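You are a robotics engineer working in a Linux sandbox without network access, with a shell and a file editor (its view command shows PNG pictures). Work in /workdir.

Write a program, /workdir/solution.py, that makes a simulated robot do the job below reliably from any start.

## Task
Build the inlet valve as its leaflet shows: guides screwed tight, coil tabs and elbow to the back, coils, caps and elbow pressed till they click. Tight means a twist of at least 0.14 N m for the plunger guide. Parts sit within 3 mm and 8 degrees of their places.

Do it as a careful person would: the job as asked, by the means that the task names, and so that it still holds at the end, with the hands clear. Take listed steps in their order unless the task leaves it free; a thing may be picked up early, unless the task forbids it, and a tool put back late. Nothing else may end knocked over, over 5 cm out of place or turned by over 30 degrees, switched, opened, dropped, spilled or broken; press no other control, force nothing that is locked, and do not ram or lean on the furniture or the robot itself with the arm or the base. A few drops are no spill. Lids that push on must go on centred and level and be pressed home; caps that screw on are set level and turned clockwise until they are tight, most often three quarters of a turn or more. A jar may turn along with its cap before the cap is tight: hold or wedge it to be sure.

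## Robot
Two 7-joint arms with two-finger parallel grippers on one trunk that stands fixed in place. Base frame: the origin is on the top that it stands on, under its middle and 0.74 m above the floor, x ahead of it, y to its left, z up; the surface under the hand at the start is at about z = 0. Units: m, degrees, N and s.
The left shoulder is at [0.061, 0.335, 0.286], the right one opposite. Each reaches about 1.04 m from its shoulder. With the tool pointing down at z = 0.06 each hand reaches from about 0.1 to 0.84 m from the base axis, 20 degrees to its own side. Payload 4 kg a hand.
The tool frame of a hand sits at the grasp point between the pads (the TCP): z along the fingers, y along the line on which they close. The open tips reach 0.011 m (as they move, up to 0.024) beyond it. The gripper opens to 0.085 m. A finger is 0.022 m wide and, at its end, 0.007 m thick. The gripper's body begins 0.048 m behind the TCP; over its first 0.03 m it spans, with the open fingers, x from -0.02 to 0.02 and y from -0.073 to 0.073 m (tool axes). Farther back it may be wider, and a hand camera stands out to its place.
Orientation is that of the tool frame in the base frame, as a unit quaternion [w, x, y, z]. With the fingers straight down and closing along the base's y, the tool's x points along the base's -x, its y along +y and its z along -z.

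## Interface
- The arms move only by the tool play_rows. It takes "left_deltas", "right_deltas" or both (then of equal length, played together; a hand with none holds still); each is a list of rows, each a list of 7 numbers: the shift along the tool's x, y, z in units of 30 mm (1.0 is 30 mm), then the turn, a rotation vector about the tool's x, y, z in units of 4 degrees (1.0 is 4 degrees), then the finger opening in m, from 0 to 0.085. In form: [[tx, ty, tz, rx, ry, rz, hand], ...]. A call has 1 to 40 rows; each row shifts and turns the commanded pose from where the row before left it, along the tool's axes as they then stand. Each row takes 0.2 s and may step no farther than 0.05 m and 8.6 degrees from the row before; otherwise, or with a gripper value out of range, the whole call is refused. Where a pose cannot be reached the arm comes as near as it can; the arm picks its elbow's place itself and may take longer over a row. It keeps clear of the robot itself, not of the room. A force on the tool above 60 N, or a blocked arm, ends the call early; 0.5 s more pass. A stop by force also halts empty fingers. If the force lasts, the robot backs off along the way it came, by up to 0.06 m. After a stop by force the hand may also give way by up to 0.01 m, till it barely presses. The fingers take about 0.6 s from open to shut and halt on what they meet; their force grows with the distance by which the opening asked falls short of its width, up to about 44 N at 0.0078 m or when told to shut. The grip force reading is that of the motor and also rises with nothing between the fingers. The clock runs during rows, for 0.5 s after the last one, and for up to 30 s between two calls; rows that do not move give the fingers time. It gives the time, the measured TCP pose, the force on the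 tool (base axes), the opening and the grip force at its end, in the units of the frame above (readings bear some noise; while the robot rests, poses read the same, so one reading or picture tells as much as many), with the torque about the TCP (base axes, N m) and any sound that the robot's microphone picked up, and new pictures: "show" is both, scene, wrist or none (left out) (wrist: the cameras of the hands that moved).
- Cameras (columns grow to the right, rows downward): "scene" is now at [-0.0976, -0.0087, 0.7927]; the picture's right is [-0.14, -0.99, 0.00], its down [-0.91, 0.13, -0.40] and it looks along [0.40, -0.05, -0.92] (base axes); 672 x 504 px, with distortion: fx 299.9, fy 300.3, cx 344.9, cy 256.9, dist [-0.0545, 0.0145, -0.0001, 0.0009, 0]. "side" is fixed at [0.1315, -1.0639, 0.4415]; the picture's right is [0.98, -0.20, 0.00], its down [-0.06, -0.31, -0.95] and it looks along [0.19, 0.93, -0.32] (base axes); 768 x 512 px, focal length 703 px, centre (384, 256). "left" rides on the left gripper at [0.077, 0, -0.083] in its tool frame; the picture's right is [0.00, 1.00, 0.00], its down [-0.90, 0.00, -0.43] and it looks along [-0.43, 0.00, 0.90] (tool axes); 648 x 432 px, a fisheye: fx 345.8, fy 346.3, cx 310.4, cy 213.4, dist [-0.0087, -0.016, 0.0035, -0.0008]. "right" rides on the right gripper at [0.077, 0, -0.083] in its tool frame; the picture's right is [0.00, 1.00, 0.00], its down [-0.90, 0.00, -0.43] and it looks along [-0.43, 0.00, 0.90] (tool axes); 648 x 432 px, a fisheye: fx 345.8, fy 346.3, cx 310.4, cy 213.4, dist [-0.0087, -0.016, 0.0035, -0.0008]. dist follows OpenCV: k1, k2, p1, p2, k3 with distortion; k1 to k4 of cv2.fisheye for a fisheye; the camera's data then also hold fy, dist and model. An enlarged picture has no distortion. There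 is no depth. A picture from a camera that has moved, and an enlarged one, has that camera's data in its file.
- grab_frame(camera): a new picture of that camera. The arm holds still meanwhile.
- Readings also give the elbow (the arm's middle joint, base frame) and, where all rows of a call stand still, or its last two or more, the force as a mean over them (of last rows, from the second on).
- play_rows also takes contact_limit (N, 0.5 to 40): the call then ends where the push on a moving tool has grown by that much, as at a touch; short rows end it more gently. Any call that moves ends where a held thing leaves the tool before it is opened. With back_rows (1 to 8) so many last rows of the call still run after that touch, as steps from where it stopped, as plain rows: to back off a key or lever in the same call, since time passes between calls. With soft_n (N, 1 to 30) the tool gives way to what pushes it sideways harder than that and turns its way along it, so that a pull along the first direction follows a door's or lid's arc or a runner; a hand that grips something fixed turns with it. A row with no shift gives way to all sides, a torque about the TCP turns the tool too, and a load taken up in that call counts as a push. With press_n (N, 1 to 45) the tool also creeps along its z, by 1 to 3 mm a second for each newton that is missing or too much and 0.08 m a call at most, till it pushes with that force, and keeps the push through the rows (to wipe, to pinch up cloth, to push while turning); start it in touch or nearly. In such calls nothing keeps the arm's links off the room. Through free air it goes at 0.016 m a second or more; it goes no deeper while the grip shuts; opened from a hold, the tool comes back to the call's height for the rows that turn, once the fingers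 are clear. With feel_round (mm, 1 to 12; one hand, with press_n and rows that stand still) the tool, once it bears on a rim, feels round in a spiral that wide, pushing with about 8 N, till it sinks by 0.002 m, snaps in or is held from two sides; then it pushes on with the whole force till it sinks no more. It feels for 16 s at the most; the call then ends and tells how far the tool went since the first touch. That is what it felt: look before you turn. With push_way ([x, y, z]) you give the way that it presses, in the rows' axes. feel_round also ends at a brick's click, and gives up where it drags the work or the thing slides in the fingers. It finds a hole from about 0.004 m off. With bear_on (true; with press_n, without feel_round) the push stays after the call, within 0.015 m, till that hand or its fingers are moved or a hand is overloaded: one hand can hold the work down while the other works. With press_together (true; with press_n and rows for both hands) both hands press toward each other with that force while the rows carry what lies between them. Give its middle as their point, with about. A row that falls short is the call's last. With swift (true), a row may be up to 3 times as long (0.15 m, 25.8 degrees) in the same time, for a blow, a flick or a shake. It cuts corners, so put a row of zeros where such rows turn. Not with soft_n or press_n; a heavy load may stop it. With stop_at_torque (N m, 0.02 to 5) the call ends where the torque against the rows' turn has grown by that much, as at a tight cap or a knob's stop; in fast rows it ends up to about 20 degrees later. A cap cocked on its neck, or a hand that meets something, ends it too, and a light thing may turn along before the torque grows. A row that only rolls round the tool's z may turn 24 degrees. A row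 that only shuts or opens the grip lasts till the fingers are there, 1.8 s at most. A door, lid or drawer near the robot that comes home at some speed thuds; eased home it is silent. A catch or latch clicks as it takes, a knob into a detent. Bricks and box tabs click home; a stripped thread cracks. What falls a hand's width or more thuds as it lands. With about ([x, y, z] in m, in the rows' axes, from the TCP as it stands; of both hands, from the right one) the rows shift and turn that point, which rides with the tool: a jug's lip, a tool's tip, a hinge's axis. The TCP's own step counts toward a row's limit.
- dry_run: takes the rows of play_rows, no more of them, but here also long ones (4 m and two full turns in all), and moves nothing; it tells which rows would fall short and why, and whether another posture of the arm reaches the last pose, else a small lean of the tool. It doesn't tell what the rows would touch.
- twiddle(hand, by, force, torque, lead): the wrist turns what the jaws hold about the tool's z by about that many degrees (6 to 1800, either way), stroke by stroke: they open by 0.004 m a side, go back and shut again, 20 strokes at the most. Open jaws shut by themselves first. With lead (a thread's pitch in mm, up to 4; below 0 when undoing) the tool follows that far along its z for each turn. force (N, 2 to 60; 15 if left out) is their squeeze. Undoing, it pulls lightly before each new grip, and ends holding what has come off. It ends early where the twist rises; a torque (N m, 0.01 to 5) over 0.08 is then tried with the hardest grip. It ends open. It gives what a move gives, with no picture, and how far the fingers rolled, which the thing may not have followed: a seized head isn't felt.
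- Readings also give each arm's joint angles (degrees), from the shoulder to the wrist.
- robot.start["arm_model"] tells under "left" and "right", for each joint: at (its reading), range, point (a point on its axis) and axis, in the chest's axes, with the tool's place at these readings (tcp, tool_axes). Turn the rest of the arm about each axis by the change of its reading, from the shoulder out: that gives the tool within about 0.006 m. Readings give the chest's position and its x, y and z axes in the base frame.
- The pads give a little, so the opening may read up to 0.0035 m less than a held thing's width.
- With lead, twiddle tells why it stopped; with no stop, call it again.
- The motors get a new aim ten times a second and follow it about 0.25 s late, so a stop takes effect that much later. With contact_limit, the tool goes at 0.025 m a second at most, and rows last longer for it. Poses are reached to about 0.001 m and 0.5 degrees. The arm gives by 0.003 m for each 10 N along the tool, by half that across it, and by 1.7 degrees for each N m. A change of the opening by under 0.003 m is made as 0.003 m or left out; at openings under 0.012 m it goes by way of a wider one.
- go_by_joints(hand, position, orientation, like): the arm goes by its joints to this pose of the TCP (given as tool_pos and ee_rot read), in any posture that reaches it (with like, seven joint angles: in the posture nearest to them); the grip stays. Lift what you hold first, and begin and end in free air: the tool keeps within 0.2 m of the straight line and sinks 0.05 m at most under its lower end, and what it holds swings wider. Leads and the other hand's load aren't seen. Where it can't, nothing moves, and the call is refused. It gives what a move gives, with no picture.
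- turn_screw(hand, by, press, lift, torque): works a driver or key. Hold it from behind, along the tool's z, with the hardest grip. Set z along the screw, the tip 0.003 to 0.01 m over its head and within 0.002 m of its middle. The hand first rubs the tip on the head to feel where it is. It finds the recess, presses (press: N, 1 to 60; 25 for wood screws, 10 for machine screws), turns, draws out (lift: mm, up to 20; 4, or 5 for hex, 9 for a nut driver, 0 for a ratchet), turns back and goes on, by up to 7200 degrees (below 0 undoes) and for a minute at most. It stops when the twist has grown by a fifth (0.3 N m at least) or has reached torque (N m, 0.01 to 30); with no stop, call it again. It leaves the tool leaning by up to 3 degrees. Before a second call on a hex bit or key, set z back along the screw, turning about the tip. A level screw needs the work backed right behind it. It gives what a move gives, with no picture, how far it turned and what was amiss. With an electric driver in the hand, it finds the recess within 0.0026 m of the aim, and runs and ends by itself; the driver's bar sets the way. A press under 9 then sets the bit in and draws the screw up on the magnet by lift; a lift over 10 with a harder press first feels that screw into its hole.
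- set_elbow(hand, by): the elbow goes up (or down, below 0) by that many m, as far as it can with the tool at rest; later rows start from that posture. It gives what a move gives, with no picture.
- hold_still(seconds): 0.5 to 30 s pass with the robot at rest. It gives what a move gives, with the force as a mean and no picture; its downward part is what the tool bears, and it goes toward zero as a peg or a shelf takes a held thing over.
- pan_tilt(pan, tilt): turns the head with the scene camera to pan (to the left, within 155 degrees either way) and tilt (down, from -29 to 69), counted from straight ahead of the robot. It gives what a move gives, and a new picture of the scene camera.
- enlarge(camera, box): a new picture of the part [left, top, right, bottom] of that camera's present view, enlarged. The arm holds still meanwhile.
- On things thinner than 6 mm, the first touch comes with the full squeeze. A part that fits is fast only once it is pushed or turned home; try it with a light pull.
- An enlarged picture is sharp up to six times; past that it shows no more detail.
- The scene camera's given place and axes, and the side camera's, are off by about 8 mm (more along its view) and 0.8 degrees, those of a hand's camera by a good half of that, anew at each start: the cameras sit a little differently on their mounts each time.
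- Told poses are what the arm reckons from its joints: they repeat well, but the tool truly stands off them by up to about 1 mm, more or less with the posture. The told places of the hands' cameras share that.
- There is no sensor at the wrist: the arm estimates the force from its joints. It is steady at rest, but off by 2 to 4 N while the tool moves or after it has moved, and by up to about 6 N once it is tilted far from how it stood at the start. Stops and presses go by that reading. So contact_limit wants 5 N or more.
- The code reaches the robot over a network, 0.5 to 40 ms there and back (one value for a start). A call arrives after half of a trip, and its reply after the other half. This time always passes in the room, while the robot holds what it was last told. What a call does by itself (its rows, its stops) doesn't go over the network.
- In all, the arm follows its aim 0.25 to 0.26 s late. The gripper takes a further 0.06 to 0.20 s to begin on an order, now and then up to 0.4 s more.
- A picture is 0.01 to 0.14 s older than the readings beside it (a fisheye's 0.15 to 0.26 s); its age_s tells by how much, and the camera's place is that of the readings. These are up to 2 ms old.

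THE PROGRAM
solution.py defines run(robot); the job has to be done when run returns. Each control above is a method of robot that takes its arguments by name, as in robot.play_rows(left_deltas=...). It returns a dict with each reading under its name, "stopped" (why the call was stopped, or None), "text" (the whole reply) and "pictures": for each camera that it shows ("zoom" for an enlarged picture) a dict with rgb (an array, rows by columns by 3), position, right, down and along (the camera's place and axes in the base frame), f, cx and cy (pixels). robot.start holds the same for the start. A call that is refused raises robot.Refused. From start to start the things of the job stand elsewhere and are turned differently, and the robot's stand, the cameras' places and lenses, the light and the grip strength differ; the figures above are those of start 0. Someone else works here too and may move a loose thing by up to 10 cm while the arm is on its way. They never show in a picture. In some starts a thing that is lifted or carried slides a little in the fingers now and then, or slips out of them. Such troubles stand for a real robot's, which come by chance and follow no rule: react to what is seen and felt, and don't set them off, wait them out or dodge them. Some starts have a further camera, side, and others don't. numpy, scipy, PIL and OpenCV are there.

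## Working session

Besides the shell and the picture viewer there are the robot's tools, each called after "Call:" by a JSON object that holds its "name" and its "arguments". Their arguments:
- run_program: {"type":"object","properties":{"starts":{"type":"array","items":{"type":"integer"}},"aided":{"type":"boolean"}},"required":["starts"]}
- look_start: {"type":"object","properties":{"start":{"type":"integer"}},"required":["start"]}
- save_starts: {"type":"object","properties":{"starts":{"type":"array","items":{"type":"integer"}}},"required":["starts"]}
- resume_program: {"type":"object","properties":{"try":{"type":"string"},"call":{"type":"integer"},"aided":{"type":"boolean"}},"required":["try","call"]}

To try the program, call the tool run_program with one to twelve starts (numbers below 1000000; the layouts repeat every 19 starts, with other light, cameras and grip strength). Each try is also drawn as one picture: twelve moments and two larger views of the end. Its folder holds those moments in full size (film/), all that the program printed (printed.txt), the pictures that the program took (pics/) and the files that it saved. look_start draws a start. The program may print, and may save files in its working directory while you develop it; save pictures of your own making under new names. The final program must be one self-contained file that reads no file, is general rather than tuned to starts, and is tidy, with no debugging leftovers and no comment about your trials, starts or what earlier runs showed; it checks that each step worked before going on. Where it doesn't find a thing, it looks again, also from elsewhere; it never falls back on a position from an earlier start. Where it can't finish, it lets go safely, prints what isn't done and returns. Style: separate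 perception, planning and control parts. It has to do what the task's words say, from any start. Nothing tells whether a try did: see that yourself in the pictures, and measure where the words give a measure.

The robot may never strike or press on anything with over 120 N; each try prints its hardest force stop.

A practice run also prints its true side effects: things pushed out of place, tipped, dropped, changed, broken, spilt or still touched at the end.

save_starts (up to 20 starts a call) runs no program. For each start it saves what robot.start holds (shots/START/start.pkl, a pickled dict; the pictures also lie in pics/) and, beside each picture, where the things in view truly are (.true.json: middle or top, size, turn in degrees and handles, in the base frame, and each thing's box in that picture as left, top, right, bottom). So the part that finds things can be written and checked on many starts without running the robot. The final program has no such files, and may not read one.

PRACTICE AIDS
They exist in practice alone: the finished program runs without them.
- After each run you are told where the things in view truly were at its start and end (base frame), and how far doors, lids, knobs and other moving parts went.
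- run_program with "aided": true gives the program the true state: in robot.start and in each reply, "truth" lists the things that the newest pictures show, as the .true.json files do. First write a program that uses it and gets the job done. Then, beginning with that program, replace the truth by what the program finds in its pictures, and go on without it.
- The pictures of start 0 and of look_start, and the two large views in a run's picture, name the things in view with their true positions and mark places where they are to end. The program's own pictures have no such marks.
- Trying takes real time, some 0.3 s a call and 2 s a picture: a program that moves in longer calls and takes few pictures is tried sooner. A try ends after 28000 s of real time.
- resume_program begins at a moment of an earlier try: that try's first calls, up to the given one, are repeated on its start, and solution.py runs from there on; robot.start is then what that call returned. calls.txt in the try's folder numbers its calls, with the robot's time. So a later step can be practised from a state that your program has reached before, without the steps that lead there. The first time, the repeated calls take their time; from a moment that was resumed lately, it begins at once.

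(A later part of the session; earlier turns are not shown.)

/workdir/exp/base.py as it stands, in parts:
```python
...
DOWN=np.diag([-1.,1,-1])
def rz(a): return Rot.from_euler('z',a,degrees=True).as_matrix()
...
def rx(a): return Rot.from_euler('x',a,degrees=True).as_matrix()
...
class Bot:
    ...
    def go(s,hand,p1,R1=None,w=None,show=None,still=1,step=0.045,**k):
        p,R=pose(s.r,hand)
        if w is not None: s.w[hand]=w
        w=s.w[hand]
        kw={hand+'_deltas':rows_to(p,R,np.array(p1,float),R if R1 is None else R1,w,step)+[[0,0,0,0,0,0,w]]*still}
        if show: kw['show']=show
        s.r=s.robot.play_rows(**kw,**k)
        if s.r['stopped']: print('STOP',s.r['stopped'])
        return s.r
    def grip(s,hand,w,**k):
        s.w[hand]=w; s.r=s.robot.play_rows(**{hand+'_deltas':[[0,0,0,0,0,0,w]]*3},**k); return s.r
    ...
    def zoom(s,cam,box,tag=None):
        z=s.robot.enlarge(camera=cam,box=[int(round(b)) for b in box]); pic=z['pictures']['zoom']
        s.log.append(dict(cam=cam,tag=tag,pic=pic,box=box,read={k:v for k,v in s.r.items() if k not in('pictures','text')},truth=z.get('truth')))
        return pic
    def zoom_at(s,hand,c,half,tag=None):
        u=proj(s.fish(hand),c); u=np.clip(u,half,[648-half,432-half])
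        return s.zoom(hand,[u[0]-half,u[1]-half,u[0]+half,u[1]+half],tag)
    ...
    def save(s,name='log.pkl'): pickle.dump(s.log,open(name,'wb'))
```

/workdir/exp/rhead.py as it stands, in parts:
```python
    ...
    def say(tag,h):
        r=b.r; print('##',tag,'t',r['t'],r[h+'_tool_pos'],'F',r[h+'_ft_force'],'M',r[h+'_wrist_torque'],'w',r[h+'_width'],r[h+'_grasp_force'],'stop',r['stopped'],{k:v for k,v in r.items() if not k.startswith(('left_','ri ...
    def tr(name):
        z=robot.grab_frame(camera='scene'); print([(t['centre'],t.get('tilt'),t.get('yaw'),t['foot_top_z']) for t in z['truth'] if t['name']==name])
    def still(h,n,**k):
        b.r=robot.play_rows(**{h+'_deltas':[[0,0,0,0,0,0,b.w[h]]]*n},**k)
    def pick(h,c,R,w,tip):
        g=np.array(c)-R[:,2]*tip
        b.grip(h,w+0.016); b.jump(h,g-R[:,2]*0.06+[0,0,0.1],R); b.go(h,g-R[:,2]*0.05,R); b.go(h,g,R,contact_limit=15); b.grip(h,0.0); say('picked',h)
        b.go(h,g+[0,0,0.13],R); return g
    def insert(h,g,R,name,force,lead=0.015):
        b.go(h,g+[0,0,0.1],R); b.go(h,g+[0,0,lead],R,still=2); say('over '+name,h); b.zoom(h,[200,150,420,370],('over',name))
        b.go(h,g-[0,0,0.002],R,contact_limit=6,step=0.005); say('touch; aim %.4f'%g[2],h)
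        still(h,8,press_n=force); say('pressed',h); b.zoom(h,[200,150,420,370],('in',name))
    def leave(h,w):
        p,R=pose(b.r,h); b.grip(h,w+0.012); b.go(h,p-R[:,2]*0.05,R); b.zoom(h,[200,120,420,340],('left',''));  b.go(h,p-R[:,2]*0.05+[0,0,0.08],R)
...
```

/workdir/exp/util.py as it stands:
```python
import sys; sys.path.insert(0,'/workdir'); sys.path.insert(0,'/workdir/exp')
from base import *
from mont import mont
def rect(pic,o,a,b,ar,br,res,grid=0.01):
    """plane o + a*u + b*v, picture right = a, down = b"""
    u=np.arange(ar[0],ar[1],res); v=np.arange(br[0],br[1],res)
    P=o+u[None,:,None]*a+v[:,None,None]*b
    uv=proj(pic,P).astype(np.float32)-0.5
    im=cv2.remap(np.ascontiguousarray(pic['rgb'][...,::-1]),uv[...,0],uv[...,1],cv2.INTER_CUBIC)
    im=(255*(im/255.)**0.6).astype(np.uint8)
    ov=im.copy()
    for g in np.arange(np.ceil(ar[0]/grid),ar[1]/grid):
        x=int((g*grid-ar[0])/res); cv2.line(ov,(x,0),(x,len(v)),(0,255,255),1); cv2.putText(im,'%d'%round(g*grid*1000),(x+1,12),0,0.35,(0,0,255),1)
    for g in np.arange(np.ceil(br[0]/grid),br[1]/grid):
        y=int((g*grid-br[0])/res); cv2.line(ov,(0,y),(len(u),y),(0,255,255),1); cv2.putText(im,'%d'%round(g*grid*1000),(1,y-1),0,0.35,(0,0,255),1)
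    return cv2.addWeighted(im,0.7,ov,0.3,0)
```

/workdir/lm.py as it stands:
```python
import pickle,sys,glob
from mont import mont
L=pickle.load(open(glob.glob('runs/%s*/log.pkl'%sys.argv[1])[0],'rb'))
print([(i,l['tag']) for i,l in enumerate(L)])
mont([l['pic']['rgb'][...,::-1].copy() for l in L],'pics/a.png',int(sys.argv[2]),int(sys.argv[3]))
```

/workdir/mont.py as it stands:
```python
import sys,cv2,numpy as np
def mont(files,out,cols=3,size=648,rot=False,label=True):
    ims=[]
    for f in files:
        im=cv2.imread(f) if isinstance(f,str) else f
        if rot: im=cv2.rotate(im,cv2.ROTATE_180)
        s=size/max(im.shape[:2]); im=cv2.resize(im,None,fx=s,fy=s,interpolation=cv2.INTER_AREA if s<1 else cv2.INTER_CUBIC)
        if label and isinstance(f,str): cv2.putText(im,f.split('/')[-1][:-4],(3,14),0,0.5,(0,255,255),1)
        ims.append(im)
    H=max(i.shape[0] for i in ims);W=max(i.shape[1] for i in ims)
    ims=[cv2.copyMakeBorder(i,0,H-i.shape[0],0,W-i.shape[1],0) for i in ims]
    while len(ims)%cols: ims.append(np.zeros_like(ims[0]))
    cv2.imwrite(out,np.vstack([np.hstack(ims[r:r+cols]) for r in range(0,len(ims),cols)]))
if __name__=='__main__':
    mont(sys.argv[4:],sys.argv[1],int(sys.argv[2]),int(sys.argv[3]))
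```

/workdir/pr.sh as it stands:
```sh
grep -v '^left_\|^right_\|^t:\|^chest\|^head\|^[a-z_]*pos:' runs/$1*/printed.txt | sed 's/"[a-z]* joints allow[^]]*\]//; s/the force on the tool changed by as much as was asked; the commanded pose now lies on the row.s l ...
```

Call:
{"name": "resume_program", "arguments": {"try": "runs/013_start0", "call": 159, "aided": true}}

```text
start 0: the program ran to its end; ended at 400 s after 38 calls; force stops 0; side effects: valve coil is still touched; picture: runs/015_start0/film.png
truly, at the start (base frame, m): valve diaphragm middle [0.273, 0.237, 0.019], turned -95.0 degrees; steel plunger middle [0.16, -0.281, 0.015], turned 48.0 degrees; filter screen middle [0.308, 0.066, 0.021], turned -56.0 degrees; valve diaphragm middle [0.362, -0.375, 0.019], turned 84.0 degrees; steel plunger middle [0.329, 0.266, 0.026], turned -127.0 degrees; filter screen middle [0.308, -0.409, 0.021], turned -177.0 degrees; plunger guide middle [0.119, 0.158, 0.014], turned 165.0 degrees; red coil middle [0.22, -0.393, 0.027], turned 109.0 degrees; red dust cap middle [0.254, 0.081, 0.028], turned 127.0 degrees; plunger guide middle [0.261, -0.227, 0.025], turned -69.0 degrees; blue coil middle [0.328, 0.209, 0.027], turned 95.0 degrees; blue dust cap middle [0.374, -0.148, 0.028], turned -80.0 degrees; outlet elbow middle [0.404, -0.092, 0.02], turned 104.0 degrees; valve leaflet middle [0.62, -0.374, 0.133], turned -89.0 degrees; valve job board middle [0.341, -0.08, 0.017], turned -90.0 degrees; valve body middle [0.271, -0.08, 0.034], turned -90.0 degrees
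truly, at the end (base frame, m): valve diaphragm middle [0.273, 0.237, 0.019], turned -95.0 degrees; steel plunger middle [0.16, -0.281, 0.015], turned 48.0 degrees; filter screen middle [0.308, 0.066, 0.021], turned -56.0 degrees; filter screen middle [0.308, -0.409, 0.021], turned -177.0 degrees; plunger guide middle [0.119, 0.158, 0.014], turned 165.0 degrees; red coil middle [0.22, -0.393, 0.027], turned 109.0 degrees; red dust cap middle [0.254, 0.081, 0.028], turned 127.0 degrees; plunger guide middle [0.287, -0.114, 0.078], turned -87.0 degrees; blue coil middle [0.295, -0.114, 0.137], turned -87.0 degrees; blue dust cap middle [0.374, -0.148, 0.028], turned -80.0 degrees; outlet elbow middle [0.404, -0.092, 0.02], turned 104.0 degrees; valve body middle [0.271, -0.08, 0.034], turned -90.0 degrees; valve job board middle [0.341, -0.08, 0.017], turned -90.0 degrees; valve leaflet middle [0.62, -0.374, 0.133], turned -89.0 degrees
 tool changed by as much as was asked; the commanded pose now lies on the row's line, as far along as the tool got {"left joints allow a turn about the tool's z of": [290.0, -160.0], 'stopped in row 4 (left hand)': "the force on the tool changed by as much as was asked; the commanded pose now lies on the row's line, as far along as the tool got"}
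[([0.286, -0.114, 0.123], 1, 93.0, [0.107, 0.139])]
## felt t 376.8 [0.2793, -0.1143, 0.1121] F [-1.0, -1.4, 1.9] M [0.21, -0.27, 0.06] w 0.0317 43.5 stop stopped in row 5 (left hand): it sank and bears again, or is held from two sides; the commanded pose is now the measured one {"left joints allow a turn about the tool's z of": [290.0, -160.0], 'the left tool went since the first touch': [-0.0069, 0.0, -0.0356], 'stopped in row 5 (left hand)': 'it sank and bears again, or is held from two sides; the commanded pose is now the measured one'}
[([0.279, -0.115, 0.088], 1, 93.0, [0.071, 0.104])]
## up t 378.0 [0.2796, -0.1142, 0.1613] F [-1.0, -0.5, -1.0] M [0.01, -0.34, 0.05] w 0.0317 42.6 stop None {"left joints allow a turn about the tool's z of": [290.0, -160.0]}
[([0.279, -0.114, 0.137], 1, 93.0, [0.12, 0.153])]
## touch t 391.1 [0.2867, -0.1148, 0.1477] F [-1.1, 0.2, 1.4] M [0.01, -0.24, 0.11] w 0.0317 43.4 stop stopped in row 4 (left hand): the force on the tool changed by as much as was asked; the commanded pose now lies on the row's line, as far along as the tool got {"left joints allow a turn about the tool's z of": [110.0, -340.0], 'stopped in row 4 (left hand)': "the force on the tool changed by as much as was asked; the commanded pose now lies on the row's line, as far along as the tool got"}
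[([0.288, -0.114, 0.123], 1, -87.0, [0.107, 0.139])]
## felt t 399.3 [0.2943, -0.1147, 0.1124] F [-0.5, 0.0, 2.2] M [0.01, -0.25, 0.11] w 0.0317 42.6 stop stopped in row 5 (left hand): it sank and bears again, or is held from two sides; the commanded pose is now the measured one {"left joints allow a turn about the tool's z of": [110.0, -340.0], 'the left tool went since the first touch': [0.0075, 0.0001, -0.0354], 'stopped in row 5 (left hand)': 'it sank and bears again, or is held from two sides; the commanded pose is now the measured one'}
[([0.295, -0.114, 0.088], 1, -87.0, [0.071, 0.104])]
## up t 400.4 [0.2939, -0.115, 0.1614] F [0.5, -1.0, -0.8] M [0.19, -0.07, -0.09] w 0.0317 42.6 stop None {"left joints allow a turn about the tool's z of": [100.0, -340.0]}
[([0.295, -0.114, 0.137], 1, -87.0, [0.12, 0.154])]
```

```bash
cd /workdir && sh pr.sh 015 600
```

```text
## touch t 332.3 [0.2867, -0.1141, 0.148] F [-0.5, 0.9, 1.6] M [-0.02, -0.07, 0.17] w 0.0317 43.2 stop stopped in row 4 (left hand): CONTACT {, 'stopped in row 4 (left hand)': "CONTACT"}
[([0.288, -0.113, 0.123], 1, -87.0, [0.107, 0.139])]
## felt t 341.0 [0.2945, -0.1149, 0.1121] F [-0.9, 0.0, 3.2] M [0.05, -0.21, 0.18] w 0.0317 42.9 stop stopped in row 5 (left hand): it sank and bears again, or is held from two sides; the commanded pose is now the measured one {, 'the left tool went since the first touch': [0.0078, -0.0006, -0.0356], 'stopped in row 5 (left hand)': 'it sank and bears again, or is held from two sides; the commanded pose is now the measured one'}
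[([0.296, -0.114, 0.088], 1, -87.0, [0.071, 0.104])]
## up t 342.1 [0.2947, -0.1146, 0.1613] F [-0.2, 0.0, -0.6] M [-0.08, -0.25, -0.02] w 0.0317 42.9 stop None {}
[([0.296, -0.113, 0.137], 1, -87.0, [0.12, 0.153])]
## touch t 346.6 [0.2885, -0.1134, 0.1477] F [-0.5, -0.9, -0.1] M [0.26, -0.21, 0.03] w 0.0317 43.2 stop stopped in row 5 (left hand): CONTACT {, 'stopped in row 5 (left hand)': "CONTACT"}
[([0.289, -0.112, 0.123], 1, -87.0, [0.107, 0.139])]
## felt t 354.3 [0.2943, -0.1148, 0.1122] F [-2.2, -0.7, 0.8] M [0.12, -0.43, 0.09] w 0.0317 43.9 stop stopped in row 5 (left hand): it sank and bears again, or is held from two sides; the commanded pose is now the measured one {, 'the left tool went since the first touch': [0.0059, -0.0014, -0.0357], 'stopped in row 5 (left hand)': 'it sank and bears again, or is held from two sides; the commanded pose is now the measured one'}
[([0.295, -0.114, 0.087], 0, -87.0, [0.071, 0.104])]
## up t 355.5 [0.2946, -0.1152, 0.1612] F [-1.2, -0.2, -0.9] M [0.02, -0.21, 0.0] w 0.0317 43.8 stop None {}
[([0.296, -0.114, 0.137], 1, -87.0, [0.12, 0.153])]
## touch t 368.5 [0.2862, -0.1144, 0.1478] F [-1.7, 1.0, 1.3] M [0.0, -0.38, 0.19] w 0.0317 43.7 stop stopped in row 4 (left hand): CONTACT {, 'stopped in row 4 (left hand)': "CONTACT"}
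[([0.286, -0.114, 0.123], 1, 93.0, [0.107, 0.139])]
## felt t 376.8 [0.2793, -0.1143, 0.1121] F [-1.0, -1.4, 1.9] M [0.21, -0.27, 0.06] w 0.0317 43.5 stop stopped in row 5 (left hand): it sank and bears again, or is held from two sides; the commanded pose is now the measured one {, 'the left tool went since the first touch': [-0.0069, 0.0, -0.0356], 'stopped in row 5 (left hand)': 'it sank and bears again, or is held from two sides; the commanded pose is now the measured one'}
[([0.279, -0.115, 0.088], 1, 93.0, [0.071, 0.104])]
## up t 378.0 [0.2796, -0.1142, 0.1613] F [-1.0, -0.5, -1.0] M [0.01, -0.34, 0.05] w 0.0317 42.6 stop None {}
[([0.279, -0.114, 0.137], 1, 93.0, [0.12, 0.153])]
## touch t 391.1 [0.2867, -0.1148, 0.1477] F [-1.1, 0.2, 1.4] M [0.01, -0.24, 0.11] w 0.0317 43.4 stop stopped in row 4 (left hand): CONTACT {, 'stopped in row 4 (left hand)': "CONTACT"}
[([0.288, -0.114, 0.123], 1, -87.0, [0.107, 0.139])]
## felt t 399.3 [0.2943, -0.1147, 0.1124] F [-0.5, 0.0, 2.2] M [0.01, -0.25, 0.11] w 0.0317 42.6 stop stopped in row 5 (left hand): it sank and bears again, or is held from two sides; the commanded pose is now the measured one {, 'the left tool went since the first touch': [0.0075, 0.0001, -0.0354], 'stopped in row 5 (left hand)': 'it sank and bears again, or is held from two sides; the commanded pose is now the measured one'}
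[([0.295, -0.114, 0.088], 1, -87.0, [0.071, 0.104])]
## up t 400.4 [0.2939, -0.115, 0.1614] F [0.5, -1.0, -0.8] M [0.19, -0.07, -0.09] w 0.0317 42.6 stop None {}
[([0.295, -0.114, 0.137], 1, -87.0, [0.12, 0.154])]
```

```bash
cd /workdir && tail -5 runs/015_start0/calls.txt; cat > exp/e7.py <<'E'
    h='left'; b.w[h]=0.0; R0=rz(180)@DOWN
    seat=V+[0.016,-0.034,0]
    leave(h,0.032); R=rz(0)@DOWN
    g=seat+[0,0,0.0912+0.0238]; b.grip(h,0.018); b.go(h,g+[0,0,0.012],R); b.go(h,g-[0,0,0.002],R,contact_limit=6); say('touch',h)
    for f in (10,15,20,25,30,35,40,45):
        still(h,6,press_n=f); say('press %d'%f,h)
        if b.r.get('heard'): break
    b.go(h,g+[0,0,0.08],R); tr('blue coil'); b.zoom_at(h,seat+[0,0,0.08],80,('coil','home'))
    E=np.eye(4); E[:3,:3]=rz(113)@rx(-90); E[:3,3]=[0.4225,-0.0975,0.020]
    G=np.eye(4); a=np.radians(40)
    z=np.array([0,np.cos(a),-np.sin(a)]); y=np.array([1.,0,0]); x=np.cross(y,z)
    if (E[:3,:3]@x)[2]<0: x,y=-x,-y
    G[:3,:3]=np.stack([x,y,z],1); G[:3,3]=np.array([0.0116,0,0.025])-z*0.0215+z*0.004
    W=E@G; print(W)
    pick(h,W[:3,3],W[:3,:3],0.0412,0.0)
    b.zoom(h,[170,120,450,400],('inhand','elbow')); tr('outlet elbow')
    b.save()
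E
cat exp/base.py exp/rhead.py exp/e7.py > solution.py; sed -i "s/if s.r\['stopped'\]: print('STOP',s.r\['stopped'\])/pass/" solution.py
```

```text
193 391.2 s grab_frame
194 399.3 s play_rows
195 399.3 s grab_frame
196 400.4 s play_rows
197 400.4 s grab_frame
```

Call:
{"name": "resume_program", "arguments": {"try": "runs/015_start0", "call": 194, "aided": true}}

```text
start 0: the program ran to its end; ended at 449 s after 28 calls; force stops 0; side effects: none; picture: runs/016_start0/film.png
truly, at the start (base frame, m): valve diaphragm middle [0.273, 0.237, 0.019], turned -95.0 degrees; steel plunger middle [0.16, -0.281, 0.015], turned 48.0 degrees; filter screen middle [0.308, 0.066, 0.021], turned -56.0 degrees; valve diaphragm middle [0.362, -0.375, 0.019], turned 84.0 degrees; steel plunger middle [0.329, 0.266, 0.026], turned -127.0 degrees; filter screen middle [0.308, -0.409, 0.021], turned -177.0 degrees; plunger guide middle [0.119, 0.158, 0.014], turned 165.0 degrees; red coil middle [0.22, -0.393, 0.027], turned 109.0 degrees; red dust cap middle [0.254, 0.081, 0.028], turned 127.0 degrees; plunger guide middle [0.261, -0.227, 0.025], turned -69.0 degrees; blue coil middle [0.328, 0.209, 0.027], turned 95.0 degrees; blue dust cap middle [0.374, -0.148, 0.028], turned -80.0 degrees; outlet elbow middle [0.404, -0.092, 0.02], turned 104.0 degrees; valve leaflet middle [0.62, -0.374, 0.133], turned -89.0 degrees; valve job board middle [0.341, -0.08, 0.017], turned -90.0 degrees; valve body middle [0.271, -0.08, 0.034], turned -90.0 degrees
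truly, at the end (base frame, m): valve diaphragm middle [0.273, 0.237, 0.019], turned -95.0 degrees; steel plunger middle [0.16, -0.281, 0.015], turned 48.0 degrees; filter screen middle [0.308, 0.066, 0.021], turned -56.0 degrees; filter screen middle [0.308, -0.409, 0.021], turned -177.0 degrees; plunger guide middle [0.119, 0.158, 0.014], turned 165.0 degrees; red coil middle [0.22, -0.392, 0.027], turned 109.0 degrees; red dust cap middle [0.254, 0.081, 0.028], turned 127.0 degrees; plunger guide middle [0.28, -0.125, 0.078], turned -100.0 degrees; blue coil middle [0.289, -0.122, 0.087], turned -73.0 degrees; blue dust cap middle [0.376, -0.148, 0.028], turned -80.0 degrees; outlet elbow middle [0.404, -0.092, 0.02], turned 104.0 degrees; valve job board middle [0.341, -0.08, 0.017], turned -90.0 degrees; valve body middle [0.273, -0.088, 0.034], turned -104.0 degrees; valve leaflet middle [0.62, -0.374, 0.133], turned -89.0 degrees
## touch t 413.6 [0.2873, -0.1153, 0.1319] F [-1.2, 0.3, 1.1] M [-0.06, -0.2, 0.14] w 0.0177 0.1 stop stopped in row 2 (left hand): the force on the tool changed by as much as was asked; the commanded pose now lies on the row's line, as far along as the tool got {"left joints allow a turn about the tool's z of": [110.0, -340.0], 'stopped in row 2 (left hand)': "the force on the tool changed by as much as was asked; the commanded pose now lies on the row's line, as far along as the tool got"}
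## press 10 t 415.4 [0.2875, -0.1165, 0.1314] F [-2.1, 0.3, 9.5] M [-0.24, -0.08, 0.15] w 0.0179 0.4 stop None {"left joints allow a turn about the tool's z of": [110.0, -340.0]}
## press 15 t 417.1 [0.2873, -0.1181, 0.1311] F [-2.2, -1.9, 14.8] M [-0.21, -0.14, 0.17] w 0.0185 1.1 stop None {"left joints allow a turn about the tool's z of": [110.0, -340.0]}
## press 20 t 418.8 [0.2873, -0.1222, 0.1294] F [-2.5, -6.4, 18.4] M [-0.19, -0.02, 0.23] w 0.0195 3.4 stop None {"left joints allow a turn about the tool's z of": [110.0, -340.0]}
## press 25 t 420.5 [0.2874, -0.1243, 0.1281] F [-3.0, -7.1, 24.8] M [-0.23, 0.09, 0.25] w 0.0203 7.2 stop None {"left joints allow a turn about the tool's z of": [110.0, -340.0]}
## press 30 t 422.2 [0.2874, -0.1244, 0.128] F [-3.8, -5.1, 30.4] M [-0.14, 0.11, 0.23] w 0.0208 7.8 stop None {"left joints allow a turn about the tool's z of": [110.0, -340.0]}
## press 35 t 424.0 [0.2874, -0.1245, 0.1278] F [-4.6, -3.5, 35.6] M [-0.05, 0.14, 0.2] w 0.0213 8.7 stop None {"left joints allow a turn about the tool's z of": [110.0, -340.0]}
## press 40 t 425.7 [0.2874, -0.1248, 0.1277] F [-5.1, -2.3, 39.5] M [0.04, 0.16, 0.17] w 0.0213 10.6 stop None {"left joints allow a turn about the tool's z of": [110.0, -340.0]}
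## press 45 t 427.4 [0.2874, -0.125, 0.1274] F [-6.0, -0.7, 44.8] M [0.13, 0.18, 0.15] w 0.0221 13.1 stop None {"left joints allow a turn about the tool's z of": [110.0, -340.0]}
[([0.288, -0.122, 0.087], 0, -72.0, [0.071, 0.103])]
[[ 0.7051  0.3907  0.5917  0.3846]
 [ 0.2993 -0.9205  0.2512 -0.101 ]
 [ 0.6428  0.     -0.766   0.0334]
 [ 0.      0.      0.      1.    ]]
## picked t 447.5 [0.3572, -0.1145, 0.0693] F [-2.6, 0.3, 4.5] M [-0.25, -0.01, -0.12] w 0.0 34.1 stop None {"left joints allow a turn about the tool's z of": [320.0, -70.0]}
[([0.404, -0.092, 0.02], 90, 104.0, [0.011, 0.029])]
```

```bash
cd /workdir && sh pr.sh 016 300; python3 lm.py 016 3 500
```

```text
## touch t 413.6 [0.2873, -0.1153, 0.1319] F [-1.2, 0.3, 1.1] M [-0.06, -0.2, 0.14] w 0.0177 0.1 stop stopped in row 2 (left hand): CONTACT {, 'stopped in row 2 (left hand)': "CONTACT"}
## press 10 t 415.4 [0.2875, -0.1165, 0.1314] F [-2.1, 0.3, 9.5] M [-0.24, -0.08, 0.15] w 0.0179 0.4 stop None {}
## press 15 t 417.1 [0.2873, -0.1181, 0.1311] F [-2.2, -1.9, 14.8] M [-0.21, -0.14, 0.17] w 0.0185 1.1 stop None {}
## press 20 t 418.8 [0.2873, -0.1222, 0.1294] F [-2.5, -6.4, 18.4] M [-0.19, -0.02, 0.23] w 0.0195 3.4 stop None {}
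## press 25 t 420.5 [0.2874, -0.1243, 0.1281] F [-3.0, -7.1, 24.8] M [-0.23, 0.09, 0.25] w 0.0203 7.2 stop None {}
## press 30 t 422.2 [0.2874, -0.1244, 0.128] F [-3.8, -5.1, 30.4] M [-0.14, 0.11, 0.23] w 0.0208 7.8 stop None {}
## press 35 t 424.0 [0.2874, -0.1245, 0.1278] F [-4.6, -3.5, 35.6] M [-0.05, 0.14, 0.2] w 0.0213 8.7 stop None {}
## press 40 t 425.7 [0.2874, -0.1248, 0.1277] F [-5.1, -2.3, 39.5] M [0.04, 0.16, 0.17] w 0.0213 10.6 stop None {}
## press 45 t 427.4 [0.2874, -0.125, 0.1274] F [-6.0, -0.7, 44.8] M [0.13, 0.18, 0.15] w 0.0221 13.1 stop None {}
[([0.288, -0.122, 0.087], 0, -72.0, [0.071, 0.103])]
[[ 0.7051  0.3907  0.5917  0.3846]
 [ 0.2993 -0.9205  0.2512 -0.101 ]
 [ 0.6428  0.     -0.766   0.0334]
 [ 0.      0.      0.      1.    ]]
## picked t 447.5 [0.3572, -0.1145, 0.0693] F [-2.6, 0.3, 4.5] M [-0.25, -0.01, -0.12] w 0.0 34.1 stop None {}
[([0.404, -0.092, 0.02], 90, 104.0, [0.011, 0.029])]
[(0, ('left', '')), (1, ('coil', 'home')), (2, ('inhand', 'elbow'))]
```

View /workdir/pics/a.png

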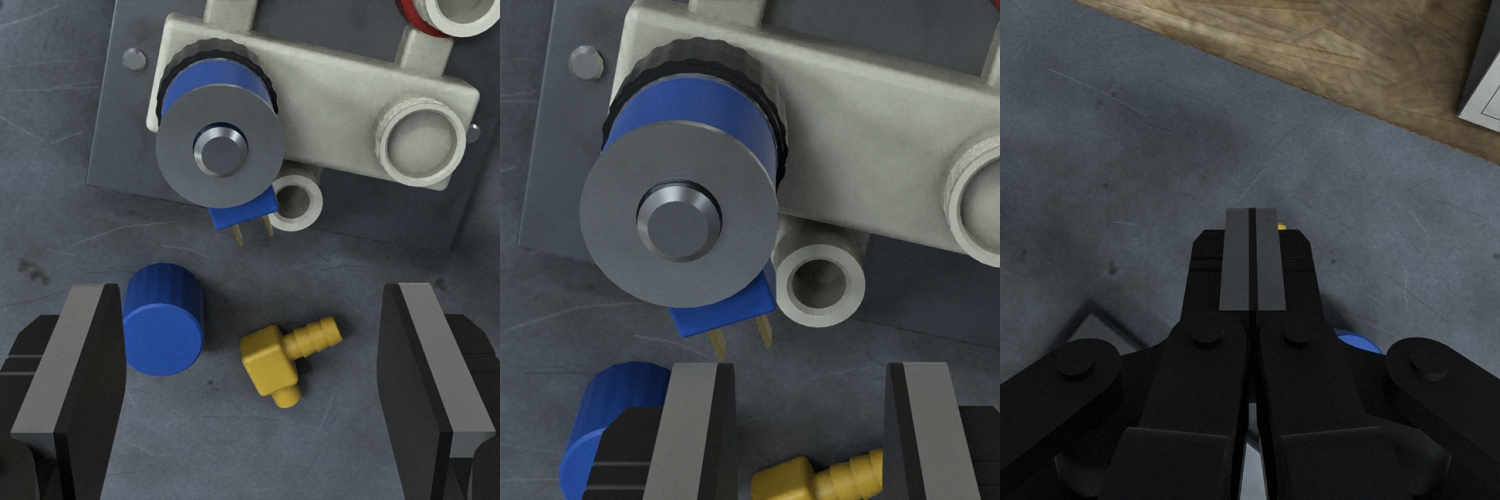

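```bash
cd /workdir && sed -n 186,203p runs/016_start0/calls.txt; sed -n 186,197p runs/015_start0/calls.txt; ls runs/016_start0/pics | tail -22; ls runs/016_start0/film; python3 - <<'E'
import json,glob
for f in sorted(glob.glob('/workdir/runs/016_start0/pics/*.json'))[-30:]:
    d=json.load(open(f)); print(f[-22:],list(d.keys())[:12] if 0 else d.get('time_s'))
E
```

```text
186 385.9 s grab_frame
187 387.0 s play_rows
188 387.1 s grab_frame
189 397.5 s go_by_joints
190 398.4 s play_rows
191 399.6 s play_rows
192 400.8 s play_rows
193 400.8 s grab_frame
194 404.2 s play_rows
195 405.2 s hold_still
196 405.2 s grab_frame
197 407.3 s play_rows
198 408.4 s play_rows
199 408.5 s enlarge
200 409.6 s play_rows
201 411.1 s play_rows
202 412.4 s play_rows
203 413.6 s play_rows
186 376.8 s grab_frame
187 378.0 s play_rows
188 378.0 s grab_frame
189 387.8 s go_by_joints
190 388.7 s play_rows
191 389.8 s play_rows
192 391.1 s play_rows
193 391.2 s grab_frame
194 399.3 s play_rows
195 399.3 s grab_frame
196 400.4 s play_rows
197 400.4 s grab_frame
237_scene.json
237_scene.png
240_zoom.json
240_zoom.png
255_scene.json
255_scene.png
256_zoom.json
256_zoom.png
263_zoom.json
263_zoom.png
264_scene.json
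264_scene.png
00_319s.png
01_341s.png
02_341s.png
03_366s.png
04_386s.png
05_405s.png
06_405s.png
07_427s.png
08_429s.png
09_449s.png
10_449s.png
11_449s.png
t0/pics/237_scene.json None
rt0/pics/240_zoom.json None
t0/pics/255_scene.json None
rt0/pics/256_zoom.json None
rt0/pics/263_zoom.json None
t0/pics/264_scene.json None
```

View /workdir/runs/016_start0/film.png

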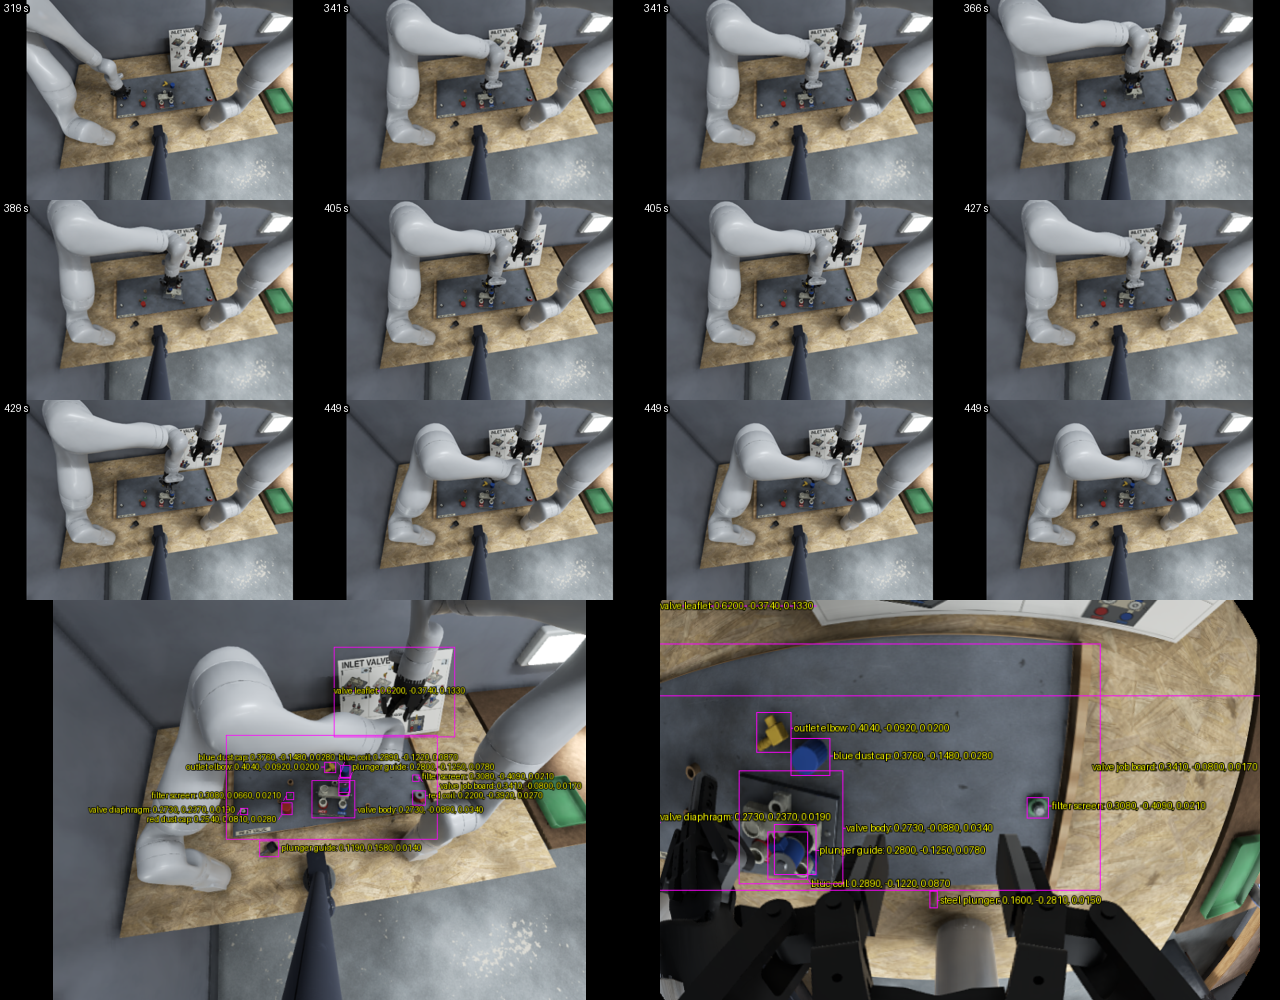

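```bash
cd /workdir
python3 - <<'E'
import sys; sys.path.insert(0,'exp')
from util import *
import json
st=pickle.load(open('shots/0/start.pkl','rb'))
for h in('left','right'):
    m=st['arm_model'][h]
    for k in m: print(h,k,m[k])
ims=[]
for s in (0,2,9,12,15,18):
    st=pickle.load(open(f'shots/{s}/start.pkl','rb')); print(s,st['chest position'],st['chest axes'],st['left_tool_pos'],st['right_tool_pos'],st['head pan, tilt'],list(st['pictures']))
    pic=st['pictures']['scene']
    ims.append(rect(pic,np.zeros(3),np.array([0,-1.,0]),np.array([-1.,0,0]),(-0.9,0.9),(-0.9,0.2),0.0025,0.1))
    print([t for t in json.load(open(f'shots/{s}/pics/000_scene.true.json'))['things'] if 'leaflet' in t['name'] or 'board' in t['name']])
cv2.imwrite('pics/a.png',np.vstack([np.hstack(ims[i:i+2]) for i in(0,2,4)]))
E
```

```text
left at [13.48, 25.59, -27.53, 85.84, 12.16, 71.48, 137.47]
left range [[-175.0, 175.0], [-126.0, 126.0], [-175.0, 175.0], [2.0, 145.0], [-175.0, 175.0], [-117.0, 117.0], [-175.0, 175.0]]
left point [[0.06, 0.33, -0.1283], [0.0613, 0.3352, 0.0], [0.1511, 0.3203, 0.1898], [0.2355, 0.2942, 0.3808], [0.3773, 0.1556, 0.3161], [0.4512, 0.0875, 0.2826], [0.4512, 0.0873, 0.1151]]
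left axis [[0.0, 0.0, -1.0], [0.2331, 0.9725, 0.0], [0.42, -0.1006, 0.9019], [0.6121, 0.7652, -0.1996], [0.6987, -0.6415, -0.3165], [0.6764, 0.7366, 0.0002], [0.001, -0.0006, -1.0]]
left slides [False, False, False, False, False, False, False]
left tcp [0.4514, 0.0872, -0.0269]
left tool_axes [[-1.0, 0.0006, -0.001], [0.0006, 1.0, -0.0006], [0.001, -0.0006, -1.0]]
right at [-46.44, 33.26, -85.31, 87.15, 33.19, 89.74, 141.92]
right range [[-175.0, 175.0], [-126.0, 126.0], [-175.0, 175.0], [2.0, 145.0], [-175.0, 175.0], [-117.0, 117.0], [-175.0, 175.0]]
right point [[0.06, -0.33, -0.1283], [0.0561, -0.3337, 0.0], [0.131, -0.4217, 0.1759], [0.2072, -0.5011, 0.3553], [0.368, -0.3684, 0.3582], [0.4513, -0.3029, 0.3578], [0.4515, -0.3027, 0.1904]]
right axis [[0.0, 0.0, 1.0], [0.7246, 0.6892, 0.0], [-0.378, 0.3974, -0.8362], [-0.5151, 0.6602, 0.5466], [-0.7872, -0.6167, 0.0032], [-0.6168, 0.7872, -0.0009], [-0.0015, 0.0, 1.0]]
right slides [False, False, False, False, False, False, False]
right tcp [0.4517, -0.3027, 0.0483]
right tool_axes [[-1.0, 0.0, -0.0015], [0.0, 1.0, 0.0], [0.0015, 0.0, -1.0]]
0 [-0.0001, 0.0001, 0.2858] [[1.0, 0.0004, 0.0], [-0.0004, 1.0, 0.0], [0.0, 0.0, 1.0]] [0.4513, 0.0874, 0.2591] [0.4518, -0.3024, 0.3339] [-7.9, 66.5] ['scene', 'right', 'left', 'side']
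[{'name': 'valve leaflet', 'centre': [0.62, -0.374, 0.133], 'size': [0.42, 0.193, 0.265], 'yaw': -89.0, 'tilt': 0, 'foot_top_z': [0.0, 0.265], 'box': [354, 59, 507, 183]}, {'name': 'valve job board', 'centre': [0.341, -0.08, 0.017], 'size': [0.74, 0.32, 0.033], 'yaw': -90.0, 'tilt': 0, 'foot_top_z': [0.0, 0.033], 'box': [218, 170, 484, 301]}]
2 [-0.0003, -0.0001, 0.2858] [[1.0, 0.0004, 0.0], [-0.0004, 1.0, 0.0], [0.0, 0.0, 1.0]] [0.452, 0.3017, 0.2778] [0.4485, -0.1019, 0.3133] [0.0, 63.9] ['scene', 'right', 'left', 'side']
[{'name': 'valve leaflet', 'centre': [0.62, -0.196, 0.133], 'size': [0.42, 0.193, 0.265], 'yaw': -90.0, 'tilt': 0, 'foot_top_z': [0.0, 0.265], 'box': [344, 54, 532, 183]}, {'name': 'valve job board', 'centre': [0.341, 0.07, 0.017], 'size': [0.74, 0.32, 0.033], 'yaw': -90.0, 'tilt': 0, 'foot_top_z': [0.0, 0.033], 'box': [152, 179, 484, 305]}]
9 [-0.0001, -0.0, 0.2858] [[1.0, 0.0, 0.0], [0.0, 1.0, 0.0], [0.0, 0.0, 1.0]] [0.5135, 0.3547, 0.2623] [0.3741, -0.0359, 0.3031] [-1.3, 64.9] ['scene', 'right', 'left', 'side']
[{'name': 'valve job board', 'centre': [0.341, 0.02, 0.017], 'size': [0.74, 0.32, 0.033], 'yaw': -90.0, 'tilt': 0, 'foot_top_z': [0.0, 0.033], 'box': [183, 181, 486, 296]}, {'name': 'valve leaflet', 'centre': [0.611, -0.25, 0.133], 'size': [0.42, 0.193, 0.265], 'yaw': -90.0, 'tilt': 0, 'foot_top_z': [0.0, 0.265], 'box': [353, 64, 528, 184]}]
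12 [-0.0, 0.0001, 0.286] [[1.0, 0.0004, 0.0], [-0.0004, 1.0, 0.0], [0.0, 0.0, 1.0]] [0.4196, 0.1882, 0.3326] [0.4991, -0.2156, 0.2958] [-2.9, 68.8] ['scene', 'right', 'left', 'side']
[{'name': 'valve leaflet', 'centre': [0.617, -0.274, 0.133], 'size': [0.42, 0.193, 0.265], 'yaw': -89.0, 'tilt': 0, 'foot_top_z': [0.0, 0.265], 'box': [350, 25, 530, 156]}, {'name': 'valve job board', 'centre': [0.341, 0.02, 0.017], 'size': [0.74, 0.32, 0.033], 'yaw': -90.0, 'tilt': 0, 'foot_top_z': [0.0, 0.033], 'box': [179, 150, 479, 274]}]
15 [0.0002, -0.0001, 0.2858] [[1.0, 0.0004, 0.0], [-0.0004, 1.0, 0.0], [0.0, 0.0, 1.0]] [0.46, 0.0044, 0.3657] [0.4476, -0.378, 0.2973] [-10.5, 65.6] ['scene', 'right', 'left', 'side']
[{'name': 'valve leaflet', 'centre': [0.611, -0.35, 0.133], 'size': [0.42, 0.193, 0.265], 'yaw': -90.0, 'tilt': 0, 'foot_top_z': [0.0, 0.265], 'box': [343, 44, 501, 176]}, {'name': 'valve job board', 'centre': [0.341, -0.08, 0.017], 'size': [0.74, 0.32, 0.033], 'yaw': -90.0, 'tilt': 0, 'foot_top_z': [0.0, 0.033], 'box': [204, 158, 497, 311]}]
18 [-0.0001, 0.0001, 0.286] [[1.0, 0.0, 0.0], [0.0, 1.0, 0.0], [0.0, 0.0, 1.0]] [0.4513, 0.3025, 0.2786] [0.3648, -0.0929, 0.3566] [23.0, 56.1] ['scene', 'right', 'left', 'side']
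[{'name': 'valve job board', 'centre': [0.341, 0.12, 0.017], 'size': [0.74, 0.32, 0.033], 'yaw': -90.0, 'tilt': 0, 'foot_top_z': [0.0, 0.033], 'box': [246, 211, 511, 396]}, {'name': 'valve leaflet', 'centre': [0.615, -0.15, 0.133], 'size': [0.42, 0.193, 0.265], 'yaw': -89.0, 'tilt': 0, 'foot_top_z': [0.0, 0.265], 'box': [410, 159, 601, 298]}]
```

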